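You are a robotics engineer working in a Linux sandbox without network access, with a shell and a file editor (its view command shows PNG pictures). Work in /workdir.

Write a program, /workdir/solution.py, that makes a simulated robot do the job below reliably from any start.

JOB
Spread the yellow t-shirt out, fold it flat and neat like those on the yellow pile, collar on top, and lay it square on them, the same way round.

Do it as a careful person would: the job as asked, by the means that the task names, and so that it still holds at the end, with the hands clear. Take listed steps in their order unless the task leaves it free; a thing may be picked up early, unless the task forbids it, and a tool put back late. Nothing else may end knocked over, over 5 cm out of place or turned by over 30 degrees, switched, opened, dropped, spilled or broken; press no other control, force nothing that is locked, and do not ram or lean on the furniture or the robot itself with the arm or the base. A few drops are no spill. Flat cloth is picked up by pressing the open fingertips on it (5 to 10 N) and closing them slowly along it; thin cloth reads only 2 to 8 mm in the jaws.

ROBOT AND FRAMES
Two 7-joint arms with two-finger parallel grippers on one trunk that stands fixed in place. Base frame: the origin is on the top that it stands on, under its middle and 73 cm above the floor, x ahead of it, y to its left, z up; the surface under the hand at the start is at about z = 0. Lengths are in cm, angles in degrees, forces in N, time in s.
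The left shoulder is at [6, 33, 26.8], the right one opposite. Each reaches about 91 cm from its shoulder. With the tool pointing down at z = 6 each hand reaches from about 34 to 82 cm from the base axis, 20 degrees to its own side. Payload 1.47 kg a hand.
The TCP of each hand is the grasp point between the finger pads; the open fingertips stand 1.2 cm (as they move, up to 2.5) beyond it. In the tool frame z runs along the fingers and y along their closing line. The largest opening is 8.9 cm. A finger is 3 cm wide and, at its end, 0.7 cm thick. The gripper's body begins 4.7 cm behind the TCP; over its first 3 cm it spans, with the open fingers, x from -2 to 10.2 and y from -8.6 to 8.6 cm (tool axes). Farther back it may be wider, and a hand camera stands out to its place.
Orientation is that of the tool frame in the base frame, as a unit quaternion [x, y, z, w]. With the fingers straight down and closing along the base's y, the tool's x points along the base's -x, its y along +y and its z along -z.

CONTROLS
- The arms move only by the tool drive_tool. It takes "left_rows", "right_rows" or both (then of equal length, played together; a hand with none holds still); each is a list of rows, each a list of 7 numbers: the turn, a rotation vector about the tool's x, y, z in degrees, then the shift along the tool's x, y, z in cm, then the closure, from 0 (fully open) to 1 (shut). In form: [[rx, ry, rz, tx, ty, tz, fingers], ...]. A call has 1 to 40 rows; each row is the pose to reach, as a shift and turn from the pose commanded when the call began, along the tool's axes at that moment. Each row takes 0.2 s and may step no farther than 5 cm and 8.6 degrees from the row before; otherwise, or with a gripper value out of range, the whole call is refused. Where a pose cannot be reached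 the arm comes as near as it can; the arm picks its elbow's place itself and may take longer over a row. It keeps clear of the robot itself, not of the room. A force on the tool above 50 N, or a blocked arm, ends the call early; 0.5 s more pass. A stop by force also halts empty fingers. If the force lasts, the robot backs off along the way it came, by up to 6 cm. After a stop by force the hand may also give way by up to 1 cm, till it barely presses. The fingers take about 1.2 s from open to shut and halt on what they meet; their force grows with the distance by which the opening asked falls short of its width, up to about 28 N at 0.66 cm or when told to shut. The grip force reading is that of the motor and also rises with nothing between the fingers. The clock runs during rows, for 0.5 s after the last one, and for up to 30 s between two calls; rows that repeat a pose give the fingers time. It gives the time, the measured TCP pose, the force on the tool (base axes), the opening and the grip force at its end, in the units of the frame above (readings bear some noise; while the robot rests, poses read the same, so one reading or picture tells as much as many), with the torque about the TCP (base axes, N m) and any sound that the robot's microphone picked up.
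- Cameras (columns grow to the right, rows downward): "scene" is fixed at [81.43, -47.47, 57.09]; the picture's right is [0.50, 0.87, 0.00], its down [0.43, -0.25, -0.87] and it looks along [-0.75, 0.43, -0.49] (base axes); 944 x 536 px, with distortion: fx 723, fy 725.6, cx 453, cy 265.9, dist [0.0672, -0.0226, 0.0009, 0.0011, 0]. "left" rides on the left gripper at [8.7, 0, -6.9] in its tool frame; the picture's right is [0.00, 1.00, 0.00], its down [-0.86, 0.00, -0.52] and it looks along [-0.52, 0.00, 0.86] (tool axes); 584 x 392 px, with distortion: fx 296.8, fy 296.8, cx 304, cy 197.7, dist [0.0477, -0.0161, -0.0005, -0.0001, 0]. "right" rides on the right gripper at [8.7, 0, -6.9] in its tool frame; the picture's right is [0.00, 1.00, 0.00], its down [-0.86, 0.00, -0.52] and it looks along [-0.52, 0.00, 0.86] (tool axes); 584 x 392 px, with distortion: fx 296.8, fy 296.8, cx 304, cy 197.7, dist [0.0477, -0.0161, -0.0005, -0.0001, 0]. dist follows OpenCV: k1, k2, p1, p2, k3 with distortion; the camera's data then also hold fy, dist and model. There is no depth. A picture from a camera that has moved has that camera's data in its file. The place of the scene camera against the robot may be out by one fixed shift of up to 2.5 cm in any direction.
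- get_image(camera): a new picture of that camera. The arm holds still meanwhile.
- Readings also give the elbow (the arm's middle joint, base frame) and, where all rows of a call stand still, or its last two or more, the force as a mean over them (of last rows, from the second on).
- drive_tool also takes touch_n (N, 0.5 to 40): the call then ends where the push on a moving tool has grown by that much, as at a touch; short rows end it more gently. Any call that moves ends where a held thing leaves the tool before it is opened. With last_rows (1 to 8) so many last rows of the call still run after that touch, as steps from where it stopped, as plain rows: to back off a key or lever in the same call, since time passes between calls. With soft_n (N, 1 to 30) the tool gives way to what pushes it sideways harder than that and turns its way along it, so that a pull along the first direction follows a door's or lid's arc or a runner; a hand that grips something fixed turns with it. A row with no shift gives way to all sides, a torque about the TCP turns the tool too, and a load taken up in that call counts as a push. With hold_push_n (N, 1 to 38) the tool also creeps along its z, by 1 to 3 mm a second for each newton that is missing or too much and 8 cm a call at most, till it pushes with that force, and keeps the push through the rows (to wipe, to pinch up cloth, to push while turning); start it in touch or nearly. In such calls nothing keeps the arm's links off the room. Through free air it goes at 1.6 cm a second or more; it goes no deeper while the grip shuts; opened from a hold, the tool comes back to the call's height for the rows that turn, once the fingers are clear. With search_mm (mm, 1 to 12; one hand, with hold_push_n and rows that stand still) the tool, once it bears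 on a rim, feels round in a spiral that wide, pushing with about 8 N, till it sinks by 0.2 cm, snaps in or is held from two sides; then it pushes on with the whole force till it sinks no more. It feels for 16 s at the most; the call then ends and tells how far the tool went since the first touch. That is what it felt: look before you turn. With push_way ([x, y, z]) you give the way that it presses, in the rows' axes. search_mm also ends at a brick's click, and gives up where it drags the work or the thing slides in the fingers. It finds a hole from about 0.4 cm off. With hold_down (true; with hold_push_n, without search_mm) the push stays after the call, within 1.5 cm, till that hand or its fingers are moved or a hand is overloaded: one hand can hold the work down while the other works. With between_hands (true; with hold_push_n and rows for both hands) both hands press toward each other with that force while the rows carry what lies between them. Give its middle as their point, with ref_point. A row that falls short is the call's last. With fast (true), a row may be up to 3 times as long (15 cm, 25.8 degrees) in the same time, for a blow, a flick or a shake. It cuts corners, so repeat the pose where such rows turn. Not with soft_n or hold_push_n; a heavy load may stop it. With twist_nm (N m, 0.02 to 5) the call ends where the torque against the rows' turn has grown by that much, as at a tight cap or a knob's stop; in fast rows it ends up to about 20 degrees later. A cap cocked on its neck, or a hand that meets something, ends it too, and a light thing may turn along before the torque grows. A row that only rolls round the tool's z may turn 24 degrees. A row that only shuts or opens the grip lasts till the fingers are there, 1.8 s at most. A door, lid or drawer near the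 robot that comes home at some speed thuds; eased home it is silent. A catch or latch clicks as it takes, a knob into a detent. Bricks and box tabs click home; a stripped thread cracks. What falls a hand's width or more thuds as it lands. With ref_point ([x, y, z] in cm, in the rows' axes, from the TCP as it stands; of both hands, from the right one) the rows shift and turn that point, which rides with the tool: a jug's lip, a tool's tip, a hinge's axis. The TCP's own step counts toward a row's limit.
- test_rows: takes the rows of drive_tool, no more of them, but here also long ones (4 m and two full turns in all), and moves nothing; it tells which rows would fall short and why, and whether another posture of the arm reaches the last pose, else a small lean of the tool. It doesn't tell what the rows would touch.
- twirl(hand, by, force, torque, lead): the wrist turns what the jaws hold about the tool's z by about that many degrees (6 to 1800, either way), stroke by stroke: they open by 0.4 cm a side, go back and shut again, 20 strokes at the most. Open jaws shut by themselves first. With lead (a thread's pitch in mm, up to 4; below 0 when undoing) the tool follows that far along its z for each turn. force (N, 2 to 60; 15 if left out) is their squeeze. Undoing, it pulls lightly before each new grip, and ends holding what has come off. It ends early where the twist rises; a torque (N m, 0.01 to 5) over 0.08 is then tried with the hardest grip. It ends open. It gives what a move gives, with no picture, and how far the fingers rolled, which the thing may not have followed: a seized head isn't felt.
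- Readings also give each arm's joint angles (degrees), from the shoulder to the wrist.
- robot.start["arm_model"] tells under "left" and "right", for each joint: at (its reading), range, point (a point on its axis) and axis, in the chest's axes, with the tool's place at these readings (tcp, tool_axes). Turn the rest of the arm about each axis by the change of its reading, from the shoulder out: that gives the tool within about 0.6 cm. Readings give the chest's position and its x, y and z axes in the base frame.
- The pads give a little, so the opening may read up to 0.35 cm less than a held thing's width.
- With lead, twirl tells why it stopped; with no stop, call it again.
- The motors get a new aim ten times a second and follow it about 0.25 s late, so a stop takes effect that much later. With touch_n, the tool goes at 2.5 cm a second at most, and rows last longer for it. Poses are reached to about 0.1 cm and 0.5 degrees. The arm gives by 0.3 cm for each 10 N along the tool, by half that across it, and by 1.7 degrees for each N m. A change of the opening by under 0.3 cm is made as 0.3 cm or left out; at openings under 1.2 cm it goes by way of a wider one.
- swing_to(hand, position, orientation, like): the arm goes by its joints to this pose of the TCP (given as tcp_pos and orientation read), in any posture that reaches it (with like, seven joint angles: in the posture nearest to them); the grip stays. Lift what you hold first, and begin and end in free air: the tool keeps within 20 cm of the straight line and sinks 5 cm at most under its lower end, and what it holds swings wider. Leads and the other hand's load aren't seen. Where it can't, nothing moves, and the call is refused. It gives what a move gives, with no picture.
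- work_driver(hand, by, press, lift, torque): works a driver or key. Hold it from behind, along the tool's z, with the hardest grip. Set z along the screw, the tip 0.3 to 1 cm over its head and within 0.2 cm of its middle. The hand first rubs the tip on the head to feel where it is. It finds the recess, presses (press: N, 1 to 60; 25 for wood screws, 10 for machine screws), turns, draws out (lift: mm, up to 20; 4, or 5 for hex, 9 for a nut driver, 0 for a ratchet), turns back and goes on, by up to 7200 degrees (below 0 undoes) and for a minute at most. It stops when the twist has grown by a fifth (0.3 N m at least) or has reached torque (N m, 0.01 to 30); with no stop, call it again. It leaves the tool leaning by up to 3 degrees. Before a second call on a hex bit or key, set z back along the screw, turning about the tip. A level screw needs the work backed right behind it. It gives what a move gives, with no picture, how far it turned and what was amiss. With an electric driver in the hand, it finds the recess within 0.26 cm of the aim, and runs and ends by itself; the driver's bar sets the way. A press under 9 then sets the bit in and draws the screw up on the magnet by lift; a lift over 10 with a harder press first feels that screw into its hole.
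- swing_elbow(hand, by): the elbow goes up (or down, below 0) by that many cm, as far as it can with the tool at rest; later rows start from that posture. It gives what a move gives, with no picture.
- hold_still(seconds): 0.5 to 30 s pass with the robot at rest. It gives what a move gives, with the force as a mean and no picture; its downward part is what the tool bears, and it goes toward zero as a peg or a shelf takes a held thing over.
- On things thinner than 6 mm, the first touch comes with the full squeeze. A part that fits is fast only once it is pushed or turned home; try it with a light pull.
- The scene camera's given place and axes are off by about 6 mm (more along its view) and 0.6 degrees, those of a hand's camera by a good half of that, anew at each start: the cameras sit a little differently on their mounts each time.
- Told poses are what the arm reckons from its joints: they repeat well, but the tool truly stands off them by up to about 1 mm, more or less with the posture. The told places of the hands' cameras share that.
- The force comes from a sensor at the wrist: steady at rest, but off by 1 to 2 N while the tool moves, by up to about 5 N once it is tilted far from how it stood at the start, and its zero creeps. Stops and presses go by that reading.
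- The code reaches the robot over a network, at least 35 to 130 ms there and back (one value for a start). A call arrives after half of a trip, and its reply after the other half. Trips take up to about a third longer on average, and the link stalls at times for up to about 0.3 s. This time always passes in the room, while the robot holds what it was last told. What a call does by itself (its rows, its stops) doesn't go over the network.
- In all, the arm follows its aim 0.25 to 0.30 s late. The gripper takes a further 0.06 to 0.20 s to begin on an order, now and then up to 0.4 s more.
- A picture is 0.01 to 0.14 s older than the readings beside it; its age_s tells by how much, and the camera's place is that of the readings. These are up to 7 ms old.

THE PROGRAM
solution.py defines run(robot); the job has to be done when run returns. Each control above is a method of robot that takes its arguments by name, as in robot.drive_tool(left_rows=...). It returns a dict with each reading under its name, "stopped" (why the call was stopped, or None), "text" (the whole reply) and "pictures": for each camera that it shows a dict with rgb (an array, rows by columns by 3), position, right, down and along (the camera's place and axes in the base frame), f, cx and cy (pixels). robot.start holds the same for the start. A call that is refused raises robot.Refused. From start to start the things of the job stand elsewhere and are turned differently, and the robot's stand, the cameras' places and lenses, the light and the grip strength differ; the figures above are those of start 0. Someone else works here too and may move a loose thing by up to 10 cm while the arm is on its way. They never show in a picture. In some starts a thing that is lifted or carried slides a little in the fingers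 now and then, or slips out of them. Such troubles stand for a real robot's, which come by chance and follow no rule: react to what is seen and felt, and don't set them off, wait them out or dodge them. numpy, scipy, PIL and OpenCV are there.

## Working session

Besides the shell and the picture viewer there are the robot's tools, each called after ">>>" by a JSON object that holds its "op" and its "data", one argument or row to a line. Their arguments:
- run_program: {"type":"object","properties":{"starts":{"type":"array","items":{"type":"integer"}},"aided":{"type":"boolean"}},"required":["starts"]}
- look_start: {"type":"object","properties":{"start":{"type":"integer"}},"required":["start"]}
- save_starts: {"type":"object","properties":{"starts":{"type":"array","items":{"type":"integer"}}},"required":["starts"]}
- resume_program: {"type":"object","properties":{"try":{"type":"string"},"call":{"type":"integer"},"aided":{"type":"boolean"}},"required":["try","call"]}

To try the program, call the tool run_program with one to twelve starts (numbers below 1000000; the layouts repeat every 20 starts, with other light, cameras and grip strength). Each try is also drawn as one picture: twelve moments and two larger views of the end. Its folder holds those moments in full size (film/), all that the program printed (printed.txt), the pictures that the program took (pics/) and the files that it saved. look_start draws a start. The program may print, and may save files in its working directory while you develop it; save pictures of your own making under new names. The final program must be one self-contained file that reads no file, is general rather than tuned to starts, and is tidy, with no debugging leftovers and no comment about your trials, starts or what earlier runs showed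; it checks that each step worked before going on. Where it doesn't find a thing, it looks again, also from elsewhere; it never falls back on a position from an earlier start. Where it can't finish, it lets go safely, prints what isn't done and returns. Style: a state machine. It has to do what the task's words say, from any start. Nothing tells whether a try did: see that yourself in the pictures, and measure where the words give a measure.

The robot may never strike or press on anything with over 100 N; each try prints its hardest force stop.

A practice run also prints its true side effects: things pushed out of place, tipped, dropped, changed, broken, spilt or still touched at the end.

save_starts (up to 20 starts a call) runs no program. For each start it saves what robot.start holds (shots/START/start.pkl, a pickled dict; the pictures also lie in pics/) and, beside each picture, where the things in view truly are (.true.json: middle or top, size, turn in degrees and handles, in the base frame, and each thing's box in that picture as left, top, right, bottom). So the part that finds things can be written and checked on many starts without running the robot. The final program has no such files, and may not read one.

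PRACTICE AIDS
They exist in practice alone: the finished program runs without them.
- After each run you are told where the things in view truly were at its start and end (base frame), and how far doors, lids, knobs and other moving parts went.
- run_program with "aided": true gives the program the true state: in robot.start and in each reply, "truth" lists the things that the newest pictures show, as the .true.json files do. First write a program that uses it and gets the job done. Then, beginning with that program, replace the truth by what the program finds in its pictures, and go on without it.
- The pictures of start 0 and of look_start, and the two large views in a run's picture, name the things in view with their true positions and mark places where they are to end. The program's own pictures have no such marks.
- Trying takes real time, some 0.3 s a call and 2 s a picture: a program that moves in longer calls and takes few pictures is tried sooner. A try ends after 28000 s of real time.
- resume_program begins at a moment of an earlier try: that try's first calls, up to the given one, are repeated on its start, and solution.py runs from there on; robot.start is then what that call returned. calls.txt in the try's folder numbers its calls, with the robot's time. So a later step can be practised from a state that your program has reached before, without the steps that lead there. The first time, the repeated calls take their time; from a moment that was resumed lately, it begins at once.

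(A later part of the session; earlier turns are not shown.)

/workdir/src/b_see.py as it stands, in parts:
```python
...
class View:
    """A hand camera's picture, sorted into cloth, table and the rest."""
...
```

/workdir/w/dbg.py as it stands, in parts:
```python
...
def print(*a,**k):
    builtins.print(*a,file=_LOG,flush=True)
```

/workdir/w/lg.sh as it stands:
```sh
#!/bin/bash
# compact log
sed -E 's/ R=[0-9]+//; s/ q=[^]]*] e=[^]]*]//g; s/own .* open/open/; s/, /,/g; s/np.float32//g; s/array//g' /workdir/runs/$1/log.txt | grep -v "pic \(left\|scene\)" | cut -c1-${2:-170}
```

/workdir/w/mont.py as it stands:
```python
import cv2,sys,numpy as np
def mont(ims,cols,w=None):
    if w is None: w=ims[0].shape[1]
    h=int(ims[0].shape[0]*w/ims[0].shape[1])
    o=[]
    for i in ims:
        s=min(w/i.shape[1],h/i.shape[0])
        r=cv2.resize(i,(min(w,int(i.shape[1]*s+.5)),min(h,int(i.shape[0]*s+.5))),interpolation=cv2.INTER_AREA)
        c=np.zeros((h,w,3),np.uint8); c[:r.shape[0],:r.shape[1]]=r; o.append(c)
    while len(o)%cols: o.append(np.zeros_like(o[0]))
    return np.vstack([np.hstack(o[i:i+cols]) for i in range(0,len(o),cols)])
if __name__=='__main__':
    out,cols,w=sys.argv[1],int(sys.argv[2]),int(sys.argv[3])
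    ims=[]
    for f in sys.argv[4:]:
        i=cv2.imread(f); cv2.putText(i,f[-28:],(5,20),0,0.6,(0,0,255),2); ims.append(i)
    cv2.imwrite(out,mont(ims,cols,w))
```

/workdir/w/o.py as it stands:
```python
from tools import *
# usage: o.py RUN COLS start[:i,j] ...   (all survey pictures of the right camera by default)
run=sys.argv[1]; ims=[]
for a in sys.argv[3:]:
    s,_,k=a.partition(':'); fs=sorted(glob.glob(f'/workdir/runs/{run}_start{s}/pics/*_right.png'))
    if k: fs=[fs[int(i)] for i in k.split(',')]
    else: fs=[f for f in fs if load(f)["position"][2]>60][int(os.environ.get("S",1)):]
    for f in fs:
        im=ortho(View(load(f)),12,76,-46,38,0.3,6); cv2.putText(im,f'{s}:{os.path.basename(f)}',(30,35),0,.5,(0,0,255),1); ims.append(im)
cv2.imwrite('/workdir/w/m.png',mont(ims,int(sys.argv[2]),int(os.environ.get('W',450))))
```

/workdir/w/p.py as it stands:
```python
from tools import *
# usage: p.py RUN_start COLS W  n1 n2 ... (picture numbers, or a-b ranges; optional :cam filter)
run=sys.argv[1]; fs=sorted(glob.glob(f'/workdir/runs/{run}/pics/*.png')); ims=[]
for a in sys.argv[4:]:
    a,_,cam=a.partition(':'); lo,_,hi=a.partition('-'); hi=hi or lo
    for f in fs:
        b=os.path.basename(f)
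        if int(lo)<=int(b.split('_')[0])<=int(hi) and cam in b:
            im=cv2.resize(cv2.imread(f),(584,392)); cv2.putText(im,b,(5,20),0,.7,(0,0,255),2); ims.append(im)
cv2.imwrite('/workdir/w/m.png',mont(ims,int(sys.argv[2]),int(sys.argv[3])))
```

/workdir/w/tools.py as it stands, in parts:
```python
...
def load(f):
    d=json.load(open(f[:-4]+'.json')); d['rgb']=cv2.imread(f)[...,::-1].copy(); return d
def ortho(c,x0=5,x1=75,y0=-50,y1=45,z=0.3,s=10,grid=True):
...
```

```bash
cd /workdir; w/lg.sh 019_start2 150 | grep -v swing; ls runs/019_start2/pics | grep png | tail -32 | tr '\n' ' '
```

```text
  #1 drive2 t=186.8 |l [24.83,-3.77,9.3] F[0.1,0.2,0.0] w0.0 |r [54.81,-3.96,11.43] F[0.6,-0.1,0.2] w0.0 left hand out of reach,approached as far as t
  #4 drive1 t=195.7 |l [27.1,26.0,55.63] F[0.0,0.0,0.2] w7.17 |r [27.13,-7.97,55.62] F[0.6,-0.6,0.4] w7.62
  #6 pic right open 0.48 top 3.4
strip [40.70511578 -3.91775717] 178.82091114908405 0.8951612903225806 pile [28.01727305 24.29561434] 21.274117031862403
{'left': np.float64(21.200000000000003),'right': np.float64(20.200000000000003)} -22.1
  #9 drive1 t=208.4 |l [21.34,3.65,10.99] F[-0.1,-0.1,0.3] w4.22 |r [21.98,-10.73,10.98] F[0.4,-0.1,0.3] w4.22
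[[0.01,0.0,0.0],[0.02,0.04,-0.01]]
  #10 drive4 t=209.8 |l [21.27,3.61,2.65] F[-0.6,0.7,5.5] w4.25 |r [22.02,-10.71,2.64] F[0.0,-1.3,5.1] w4.25
[[0.07,-0.16,0.02],[0.04,0.05,0.02]]
  #12 pic right open 0.48 top 3.4
  #13 drive1 t=215.6 |l [21.4,3.43,2.86] F[0.9,-0.1,8.6] w0.61 |r [22.14,-10.53,2.79] F[1.3,-0.3,7.6] w0.44
  #15 pic right open 0.46 top 3.5
  #16 drive21 t=220.6 |l [59.92,3.23,3.56] F[-0.2,-0.4,2.3] w0.27 |r [59.84,-11.81,3.68] F[0.4,0.6,1.9] w0.41
  #18 pic right open 0.24 top 4.5
  #19 drive1 t=222.1 |l [60.03,2.99,4.16] F[0.1,-0.3,0.1] w2.99 |r [59.99,-11.55,4.06] F[0.2,0.5,0.2] w2.99
  #21 pic right open 0.24 top 4.6
  #22 drive14 t=225.7 |l [66.19,2.73,11.88] F[0.1,0.0,0.1] w2.99 |r [65.92,-11.62,11.89] F[0.2,0.0,-0.1] w2.99
  #25 drive1 t=232.9 |l [27.07,25.96,55.61] F[-0.1,0.0,0.2] w8.84 |r [27.09,-8.01,55.62] F[0.6,-0.4,0.4] w8.87
  #27 pic right open 0.26 top 4.5
  #29 pic right open 0.26 top 4.5
packet [51.67154243 -4.58193721] 1.9841172946680103 0.7894736842105263
{'left': np.float64(10.4),'right': np.float64(10.4)}
  #32 drive1 t=244.4 |l [60.65,2.54,11.02] F[-0.1,-0.3,0.0] w4.49 |r [61.12,-11.06,10.93] F[0.3,0.3,0.1] w4.49
[[0.04,0.0,0.0],[-0.06,0.04,-0.01]]
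  #33 drive4 t=245.9 |l [60.66,2.46,2.75] F[-0.5,0.1,4.2] w4.52 |r [61.13,-10.98,2.85] F[0.1,-0.3,4.3] w4.49
[[0.09,-0.04,0.01],[0.03,0.05,-0.02]]
  #34 drive2 t=246.9 |l [60.73,2.44,2.7] F[-0.2,-0.2,5.8] w4.52 |r [61.2,-10.97,2.79] F[0.1,-0.3,5.6] w4.52
[[0.14,-0.05,0.0],[0.02,0.0,-0.01]]
  #35 drive2 t=247.9 |l [60.82,2.43,2.64] F[0.1,0.2,7.6] w4.56 |r [61.25,-10.97,2.76] F[0.5,-0.4,7.0] w4.56
[[0.16,-0.07,-0.01],[0.03,-0.02,0.0]]
  #36 drive2 t=248.9 |l [60.87,2.43,2.6] F[0.2,0.5,8.6] w4.59 |r [61.31,-10.97,2.72] F[0.6,-0.3,8.2] w4.56
  #38 pic right open 0.25 top 4.3
  #39 drive1 t=251.2 |l [60.81,2.25,2.92] F[-1.8,0.3,13.2] w0.82 |r [61.28,-10.83,3.06] F[-2.1,0.2,14.3] w0.85
  #41 pic right open 0.22 top 4.1
  #42 drive14 t=255.0 |l [44.72,2.01,26.59] F[0.1,-0.5,-0.4] w0.65 |r [45.08,-11.6,26.43] F[0.4,0.0,-0.3] w0.75
  #44 pic right open 0.09 top 26.7
  #46 drive20 t=259.9 |l [17.55,27.52,26.03] F[0.2,-0.7,0.0] w0.65 |r [22.43,14.73,25.85] F[0.5,1.1,-0.4] w0.75
  #48 pic right open 0.09 top 26.1
  #49 drive11 t=262.9 |l [25.04,30.42,16.51] F[-0.1,-0.4,-0.2] w0.65 |r [29.93,17.71,16.52] F[0.3,0.8,-0.2] w0.75
  #51 pic right open 0.18 top 16.7
  #52 drive9 t=265.5 |l [33.22,33.57,8.58] F[-0.2,-0.4,0.0] w0.65 |r [37.97,20.57,8.7] F[0.1,0.4,0.3] w0.75
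  #54 pic right open 0.24 top 9.3
  #55 drive1 t=267.1 |l [33.1,34.02,8.43] F[0.0,-0.3,0.0] w3.03 |r [38.18,20.28,8.62] F[0.3,0.5,-0.2] w3.03
  #57 pic right open 0.25 top 8.5
  #58 drive14 t=270.7 |l [38.45,36.07,16.22] F[-0.1,-0.3,-0.2] w3.03 |r [43.62,22.59,16.21] F[0.3,-0.3,-0.2] w3.03
  #61 drive1 t=280.4 |l [27.09,26.04,55.58] F[0.0,-0.1,0.3] w8.87 |r [27.12,-7.92,55.58] F[0.4,-0.6,0.1] w8.84
  #63 pic right open 0.27 top 9.7
TROUBLE the t-shirt is not in view
114_left.png 115_right.png 121_left.png 122_right.png 124_left.png 125_right.png 128_left.png 129_right.png 131_left.png 132_right.png 138_left.png 139_right.png 140_left.png 141_right.png 150_left.png 151_right.png 153_left.png 154_right.png 156_left.png 157_right.png 158_scene.png 160_left.png 161_right.png 163_left.png 164_right.png 166_left.png 167_right.png 169_left.png 170_right.png 176_left.png 177_right.png 
```

```bash
cd /workdir && python3 w/p.py 019_start2 4 420 121-132 150-157 160-170 && cp w/m.png w/m2.png && python3 - <<'E'
import sys; sys.path.insert(0,'w')
from tools import *
a=ortho(View(load('runs/019_start2/pics/139_right.png')),38,70,-20,12,1.2,20)
b=ortho(View(load('runs/019_start2/pics/176_left.png')),12,44,8,40,5,20)
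cv2.imwrite('w/m.png',np.hstack([a,b]))
E
```

```text
(no output)
```

View /workdir/w/m2.png

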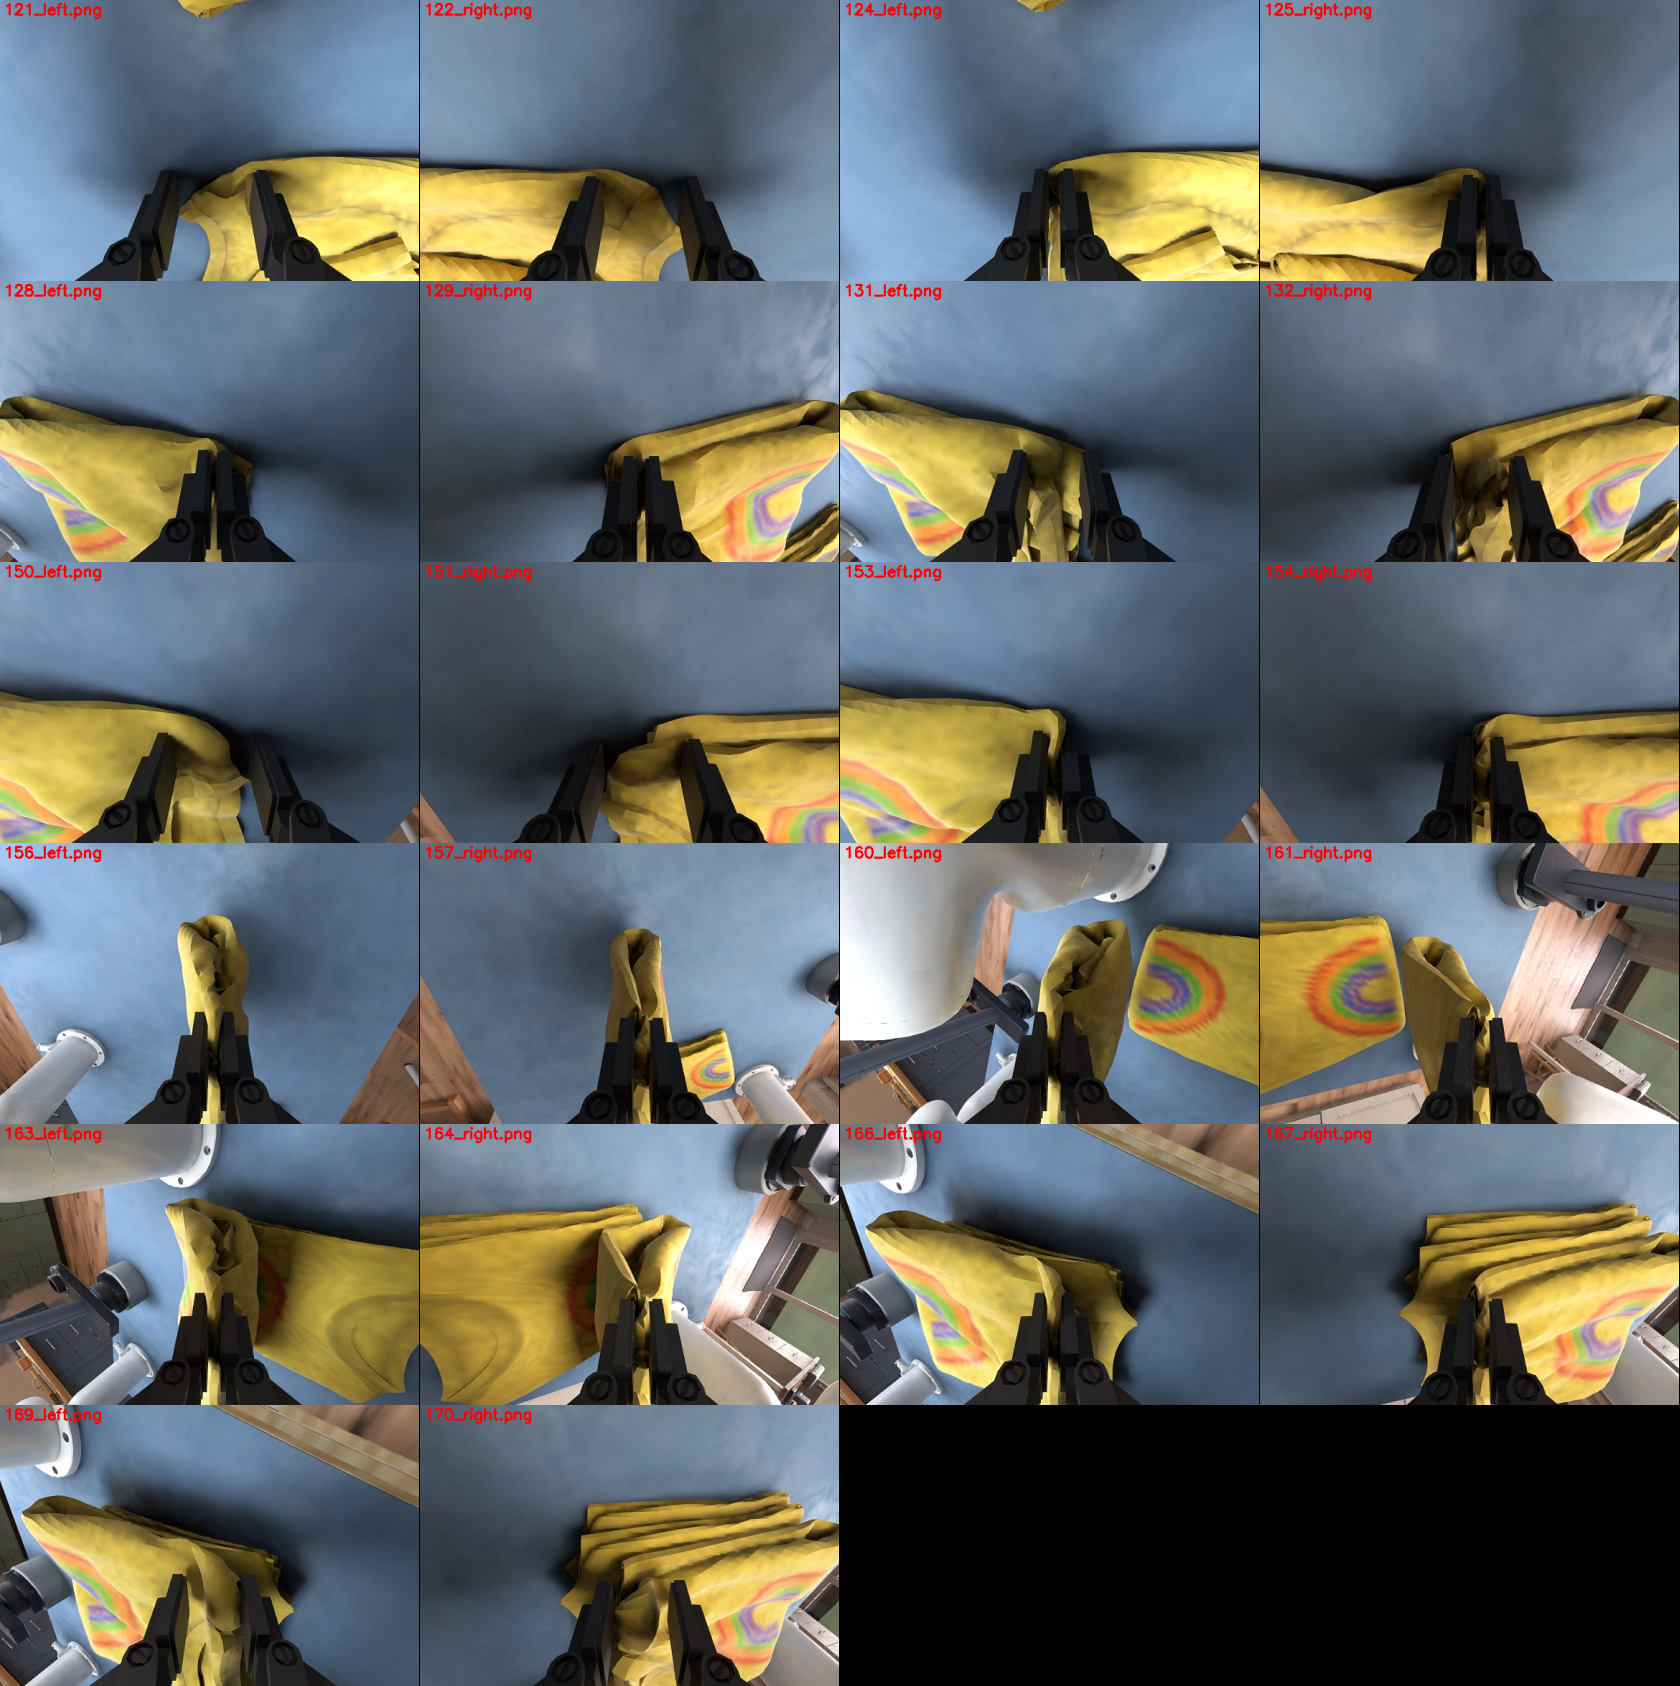

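View /workdir/w/m.png

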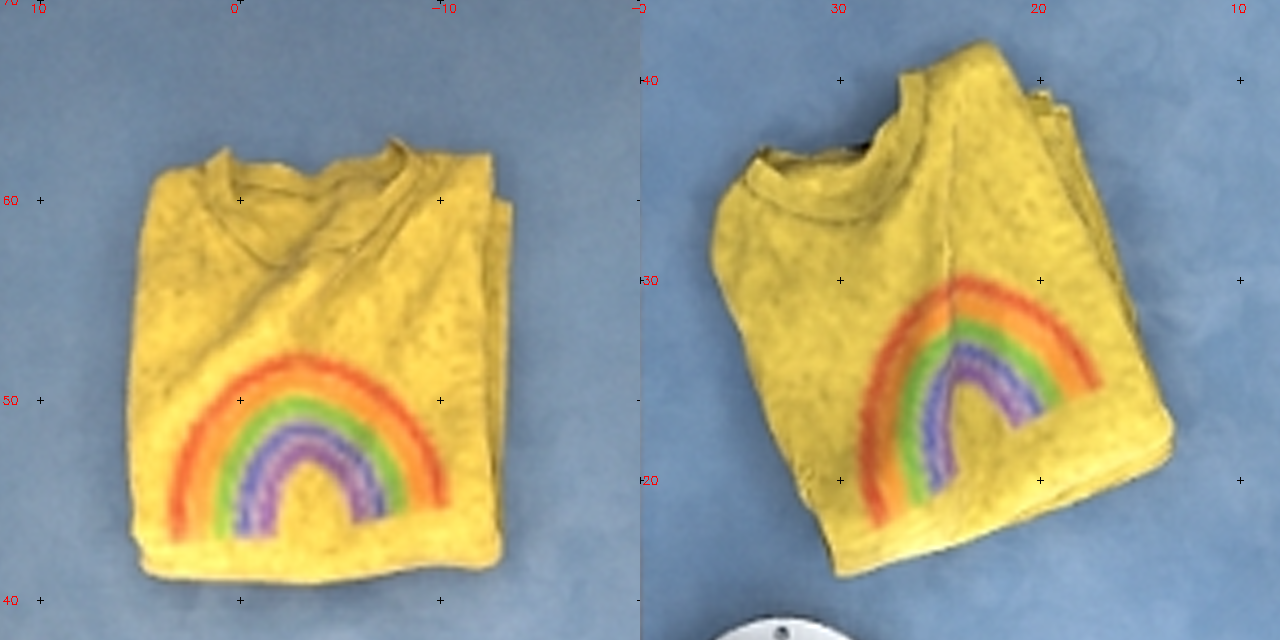

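```bash
cd /workdir && git add -A src w >/dev/null 2>&1; git commit -qm "carry works" ; grep -o "#[0-9]* [a-z0-9]* t=[0-9.]* R=[0-9]*" runs/019_start2/log.txt | tr '\n' ';' | cut -c1-1300; echo; python3 - <<'E'
import json,glob
for s in range(20):
    T={}
    for f in ('scene','left','right'):
        for t in json.load(open(f'/workdir/shots/{s}/pics/000_{f}.true.json'))['things']:
            if t['name'] not in T or t['centre'][2]>T[t['name']]['centre'][2]: T[t['name']]=t
    p=T['folded yellow t-shirt']; c=T['gift candle']['centre']
    print(s,'pile',p['centre'][:2],p['yaw']+90,'candle',c[:2],'shirt',T['yellow t-shirt']['centre'][:2],T['yellow t-shirt']['lies_open'])
E
cat w/k2.py | head -60; cat w/mock.py | head -70; nproc
```

```text
#1 drive2 t=186.8 R=19;#2 swing0 t=191.9 R=28;#3 swing0 t=194.3 R=33;#4 drive1 t=195.7 R=36;#7 swing0 t=204.4 R=54;#8 swing0 t=207.0 R=58;#9 drive1 t=208.4 R=62;#10 drive4 t=209.8 R=70;#13 drive1 t=215.6 R=162;#16 drive21 t=220.6 R=231;#19 drive1 t=222.1 R=252;#22 drive14 t=225.7 R=281;#23 swing0 t=229.0 R=285;#24 swing0 t=231.3 R=289;#25 drive1 t=232.9 R=291;#30 swing0 t=240.0 R=310;#31 swing0 t=243.1 R=314;#32 drive1 t=244.4 R=316;#33 drive4 t=245.9 R=326;#34 drive2 t=246.9 R=342;#35 drive2 t=247.9 R=360;#36 drive2 t=248.9 R=375;#39 drive1 t=251.2 R=419;#42 drive14 t=255.0 R=482;#46 drive20 t=259.9 R=544;#49 drive11 t=262.9 R=580;#52 drive9 t=265.5 R=618;#55 drive1 t=267.1 R=645;#58 drive14 t=270.7 R=686;#59 swing0 t=276.7 R=696;#60 swing0 t=279.1 R=699;#61 drive1 t=280.4 R=701;

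0 pile [30.4, 26.4] 8.0 candle [56.0, -44.0] shirt [29.6, -20.0] 0.21
1 pile [27.1, 23.4] 7.0 candle [51.0, -39.0] shirt [32.7, -11.2] 0.2
2 pile [28.5, 24.1] 21.0 candle [56.0, -44.0] shirt [34.2, -12.3] 0.2
3 pile [28.8, 19.9] -4.0 candle [56.0, -44.0] shirt [29.9, -13.6] 0.2
4 pile [22.7, 15.5] -11.0 candle [46.0, -44.0] shirt [27.0, -12.8] 0.2
5 pile [29.0, 24.8] -4.0 candle [56.0, -44.0] shirt [36.3, -20.3] 0.2
6 pile [29.6, 24.0] -11.0 candle [56.0, -44.0] shirt [31.6, -18.8] 0.2
7 pile [28.3, 26.4] 7.0 candle [56.0, -44.0] shirt [37.1, -19.4] 0.2
8 pile [29.9, 16.4] -15.0 candle [56.0, -44.0] shirt [33.3, -17.4] 0.2
9 pile [31.1, 20.5] -5.0 candle [56.0, -44.0] shirt [36.0, -20.0] 0.2
10 pile [29.5, 23.6] 16.0 candle [56.0, -39.0] shirt [30.6, -6.9] 0.2
11 pile [28.4, 25.9] -12.0 candle [56.0, -44.0] shirt [35.0, -16.5] 0.2
12 pile [30.5, 25.4] 13.0 candle [56.0, -44.0] shirt [30.8, -11.5] 0.2
13 pile [32.8, 19.3] 11.0 candle [56.0, -44.0] shirt [29.7, -20.8] 0.2
14 pile [29.4, 37.8] 0.0 candle [56.0, -34.0] shirt [30.4, -2.8] 0.2
15 pile [30.2, 33.3] -4.0 candle [56.0, -34.0] shirt [31.3, -9.6] 0.2
16 pile [28.2, 20.3] 18.0 candle [56.0, -44.0] shirt [32.1, -12.8] 0.2
17 pile [29.9, 24.7] -12.0 candle [56.0, -39.0] shirt [32.4, -15.7] 0.2
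18 pile [31.3, 21.9] 7.0 candle [56.0, -44.0] shirt [31.3, -16.0] 0.2
19 pile [28.5, 20.3] 10.0 candle [56.0, -44.0] shirt [27.3, -16.5] 0.2
import time as _t
def run(robot):
    sid=IDS[tuple(robot.start['right_tcp_pos'])]
    H=Hands(robot); J=lambda h:(np.round(H.state[h+'_joint angles']).astype(int).tolist(),np.round(H.state[h+'_elbow']).astype(int).tolist())
    print('start',sid,J('left'),J('right'))
    def sw(h,p,tag):
        t=H.state['clock']; t1=_t.process_time(); q,e=H.posture(h,p); t1=_t.process_time()-t1
        try: H.swing(h,p); r=f"dt={H.state['clock']-t:.1f} {J(h)} {H.state['stopped']}"
        except robot.Refused as x: r='REFUSED '+str(x)[:200]
        print(tag,h,q.round().astype(int).tolist(),round(e,1),f'{t1:.2f}s ->',r)
    def go(P,tag,**k):
        t=H.state['clock']; ok=H.move(P,**k)
        print(tag,ok,f"dt={H.state['clock']-t:.1f}",J('left'),J('right'),[l for l in H.state['text'].split('\n') if 'reach' in l or 'stopped' in l])
    S=lambda h:H.overlook(h,(38,22 if h=='left' else -14),58)
    for h in HANDS: sw(h,S(h),'survey')
    sw('left',pose((25,-2),14,90,8.87),'near'); sw('right',pose((27,-35),14,-90,8.87),'near')
    for h in HANDS: sw(h,S(h),'survey')
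    go({'left':pose((63,-2),14,90,8.87),'right':pose((55,-35),14,-90,8.87)},'far rows',**QUICK)
    sw('left',pose((63,-2),14,90,8.87),'far'); sw('right',pose((55,-35),14,-90,8.87),'far')
    def pair(f,a,z,lean): return {h:tip_pose(f.at([a,7.5*SIDE[h]]),z,f.angle+90*SIDE[h],0,-f.axes[0]*lean) for h in HANDS}
    K=Frame((52,-4),0); p=pair(K,6.6,12,0)
    for h in HANDS: sw(h,p[h],'packet')
    go(pair(K,-10,25,10),'lift')
    P=Frame(*{0:((30.4,26.4),8),4:((22.7,15.5),-11),14:((29.4,37.8),0),2:((28.5,24.1),21),15:((30.2,33.3),-4),11:((28.4,25.9),-12)}[sid])
    for a,z,l in ((-6,26,30),(-10,24,35),(-2,14.5,35),(6.6,7.5,30)): go(pair(P,a,z,l),f'pile {a}',step=2.5)
    go(pair(P,10,18,20),'up')
    for h in HANDS[::-1]: sw(h,S(h),'survey')
import sys,json,pickle,numpy as np,cv2
sys.path.insert(0,'/workdir/w')
from L import Kin,Cam,Rot
class Refused(Exception): pass
class Mock:
    Refused=Refused
    def __init__(s,sid,aided=True,polys=None):
        s.start=pickle.load(open(f'/workdir/shots/{sid}/start.pkl','rb'))
        s.things=json.load(open(f'/workdir/shots/{sid}/pics/000_scene.true.json'))['things']
        if aided: s.start['truth']=s.things
        s.aided=aided
        s.S={k:v for k,v in s.start.items() if k not in('pictures','arm_model')}
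        s.kin={h:Kin(s.start,h) for h in('left','right')}
        s.q={h:np.radians(s.S[h+'_joint angles']) for h in s.kin}
        s.polys=polys; s.hook=None
    def out(s):
        o=dict(s.S); o['stopped']=None; o['text']=''; o['pictures']={}; return o
    def setp(s,h,p,r,fresh=False):
        q,e=s.kin[h].ik(p,r,None if fresh else s.q[h],60 if fresh else 25); s.q[h]=q
        if e>.6:
            q,e=s.kin[h].ik(p,r,None,60); s.q[h]=q
        if e>.6: print('   !!unreachable',h,np.round(p,1),round(e,1),np.degrees(q).round())
        s.S[h+'_tcp_pos']=np.round(p,2).tolist(); s.S[h+'_orientation']=r.as_quat().tolist(); s.S[h+'_joint angles']=np.degrees(q).round(1).tolist()
    def body(s,h):
        t,R,P,A=s.kin[h].fk(s.q[h]); L=lambda a,b,r,n=5:[(a+(b-a)*u,r) for u in np.linspace(0,1,n)]
        return L(P[0]*[1,1,0],P[1],6)+L(P[1],P[3],5.5)+L(P[3],P[4],5)+L(P[6],t-R[:,2]*9,4.8)+L(t-R[:,2]*7-R[:,1]*4,t-R[:,2]*7+R[:,1]*4,3,3)+[(t+R[:,0]*8.7-R[:,2]*7.5,2.2),(t,2)]
    def check(s):
        a,b=s.body('left'),s.body('right')
        g=min(np.linalg.norm(p-q)-r-w for p,r in a for q,w in b)
        if g<2: print('   !!arms close',round(g,1),s.S['left_tcp_pos'],s.S['right_tcp_pos'])
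        for B in (a,b):
            g=min(np.linalg.norm(p-q)-r-w for p,r in B[:5] for q,w in B[15:])
            if g<1: print('   !!self close',round(g,1),B[-1][0].round(1))
    def swing_to(s,hand,position,orientation,like=None):
        s.setp(hand,np.array(position),Rot.from_quat(orientation),True); s.S['clock']+=3; s.check(); return s.out()
    def hold_still(s,seconds): s.S['clock']+=seconds; return s.out()
    def drive_tool(s,left_rows=None,right_rows=None,fast=False,touch_n=None,**kw):
        R={h:r for h,r in(('left',left_rows),('right',right_rows)) if r}
        assert len({len(r) for r in R.values()})==1
        base={h:(np.array(s.S[h+'_tcp_pos']),Rot.from_quat(s.S[h+'_orientation'])) for h in R}
        prev={h:np.zeros(7) for h in R}; n=len(next(iter(R.values()))); assert n<=40
        for i in range(n):
            for h in R:
                r=np.array(R[h][i]); k=3 if fast else 1; assert 0<=r[6]<=1
                if np.linalg.norm(r[3:6]-prev[h][3:6])>5*k or np.degrees((Rot.from_rotvec(prev[h][:3],degrees=True).inv()*Rot.from_rotvec(r[:3],degrees=True)).magnitude())>8.6*k: raise Refused(f'step {h} {i} {r} {prev[h]}')
                prev[h]=r; s.setp(h,base[h][0]+base[h][1].apply(r[3:6]),base[h][1]*Rot.from_rotvec(r[:3],degrees=True))
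                s.S[h+'_grip_width']=max(.35,round(8.87*(1-r[6]),2))
            s.S['clock']=round(s.S['clock']+.2,1); s.check()
            if touch_n and len(R)==2 and s.taut():
                o=s.out(); o['stopped']='touch'; return o
        s.S['clock']=round(s.S['clock']+.5,1)
        return s.out()
    def get_image(s,camera):
        d=dict(s.start['pictures'][camera])
        if camera!='scene':
            r=Rot.from_quat(s.S[camera+'_orientation'])
            d.update(position=np.array(s.S[camera+'_tcp_pos'])+r.apply([8.7,0,-6.9]),right=r.apply([0,1,0]),down=r.apply([-.857,0,-.516]),along=r.apply([-.516,0,.857]))
            c=Cam(d); im=np.zeros_like(d['rgb']); im[:]=(170,120,80)
            def fill(P,z,col):
                P=np.array(P,float); Q=np.vstack([np.linspace(a,b,20) for a,b in zip(P,np.roll(P,-1,0))])
                cv2.fillPoly(im,[np.clip(c.px(np.c_[Q,np.full(len(Q),z)]),-5000,5000).astype(np.int32)],col)
            T={t['name']:t for t in s.things[::-1]}; cx,cy,_=T['gift candle']['centre']
            fill([(cx-66,cy-36),(cx+16,cy-36),(cx+16,cy+84),(cx-66,cy+84)],0,(110,150,200))
            for n in('gift candle','gift candle tin','candle tin lid'):
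                fill([np.array(T[n]['centre'][:2])+3*np.array([np.cos(a),np.sin(a)]) for a in np.arange(0,6.2,.5)],1,(200,110,60))
            p=T['folded yellow t-shirt']; a=np.radians(p['yaw']+90); u=np.array([np.cos(a),np.sin(a)]); w=np.array([-u[1],u[0]])
            fill([np.array(p['centre'][:2])+i*11*u+j*9*w for i,j in((1,1),(1,-1),(-1,-1),(-1,1))],4,(225,195,70))
            for P in (s.hook(s) if s.hook else [np.array(T['yellow t-shirt']['corners'])[:,:2]]): fill(P,.4,(225,195,70))
            d['rgb']=im
        o=s.out(); o['pictures']={camera:d}; return o
2bash: git: command not found
```

```bash
cd /workdir && W=330 python3 w/o.py 009 5 0 1 2 3 4 5 11 14
```

```text
(no output)
```

View /workdir/w/m.png

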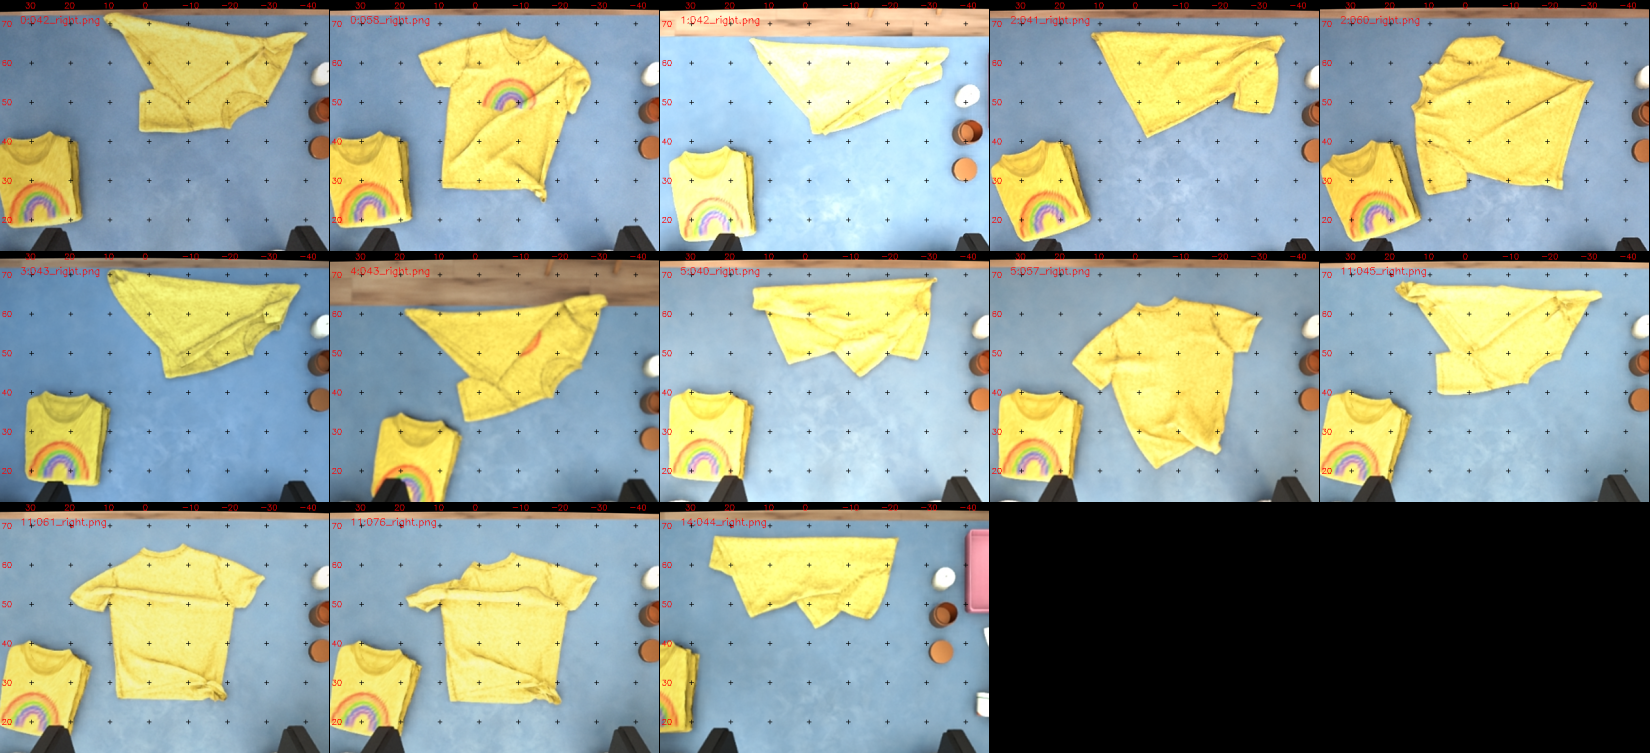

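```bash
cd /workdir && for s in 0 1 2 3 4 5 11 14; do echo "== $s"; grep -E "TROUBLE|LOOK|span|tail|apex" runs/009_start$s/log.txt | sed -E 's/([0-9]\.[0-9])[0-9]+/\1/g' | tr '\n' ';' | cut -c1-520; echo; done; cp -r src src_old1
```

```text
== 0
LOOK [ 44.6 -22.4] -38 share 0.1 area 0.2 print False;tail [53.2 -0.5 ] 87 [ 59.2 -32.  ];tail [47.2 -7.  ] -132 [59.2 37.  ];span 50.6;span 52.1;LOOK [ 64.6 -13.2] -149 share 0.5 area 0.6 print False;apex [42. -7.] [71.2 10.7];span 32.1;LOOK [46.6 -7.5] -10 share 0.4 area 0.8 print True;TROUBLE a move was cut short: out of reach;

== 1
LOOK [ 22.8 -23.5] 2 share 0.1 area 0.2 print False;tail [47.7  0.5 ] 109 [ 54.7 -28.  ];tail [42.2 -4.7] -121 [54.7 37.  ];span 49.1;span 50.5;LOOK [ 63.5 -13. ] -55 share 0.2 area 0.5 print False;apex [41.7 -3.5 ] [66.7 14.5 ];span 27.5;TROUBLE a move was cut short: out of reach;

== 2
LOOK [ 22.7 -23. ] -4 share 0.1 area 0.2 print False;tail [50.   -0.2] 100 [ 58.5 -33. ];tail [49.7 -7.2] -88 [58.5 37. ];span 49.2;LOOK [ 64.4 -13.7] -63 share 0.4 area 0.6 print False;apex [40.7 -2.2] [67. 13.];span 28.1;LOOK [45.7 -7. ] 73 share 0.5 area 0.9 print False;TROUBLE a move was cut short: out of reach;

== 3
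LOOK [43.9 -7.7] 50 share 0.1 area 0.2 print False;tail [53.  -1.5] 93 [ 59. -32.];tail [47.  -4.5] -114 [59. 37.];span 48.7;span 49.9;LOOK [ 65.7 -10.6] -158 share 0.3 area 0.5 print False;apex [43.7 -4.5 ] [71.2 16.2];TROUBLE the left hand holds no cloth;

== 4
LOOK [ 16.8 -24.3] 1 share 0.1 area 0.2 print False;tail [44.   -0.7] 79 [ 49. -33.];tail [41.5 -9.5] -122 [49. 37.];span 52.1;span 53.3;LOOK [57.3 -6.7] -136 share 0.4 area 0.6 print False;apex [32.2  3.  ] [60.5 18.5];span 32.0;TROUBLE a move was cut short: out of reach;

== 5
LOOK [ 49.4 -12.6] 62 share 0.1 area 0.2 print False;tail [50.   8.5] 103 [ 58.7 -32.  ];tail [46.5 -3. ] -137 [58.7 37.  ];span 43.6;LOOK [56.9 -8.1] -131 share 0.2 area 0.5 print False;apex [ 43.7 -13.  ] [66. 14.];span 34.8;LOOK [42.5 -9.1] 14 share 0.5 area 0.8 print False;TROUBLE no corner;

== 11
LOOK [ 24.6 -27.5] -2 share 0.1 area 0.2 print False;tail [48.5 10.5] 131 [ 58.7 -32.  ];tail [49.5 -2.5] -128 [58.7 37.  ];span 47.9;span 49.6;LOOK [62.5 -5.8] -144 share 0.4 area 0.6 print False;apex [39.2  6.7] [65.7 18.7];span 32.0;LOOK [43.3 -6. ] 7 share 0.5 area 0.8 print False;span 31.9;LOOK [41.3 -6.5] 9 share 0.4 area 0.8 print False;

== 14
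LOOK [ 18.1 -11.9] -11 share 0.1 area 0.2 print False;tail [54.2 14.2] 91 [ 59.7 -23.  ];tail [55.2 -3.5 ] -89 [59.7 37.  ];span 43.2;span 44.0;LOOK [58.5  2.1] -141 share 0.2 area 0.5 print False;apex [43.7 -1.5 ] [67.7 23.7];span 35.2;TROUBLE a move was cut short: out of reach;
```

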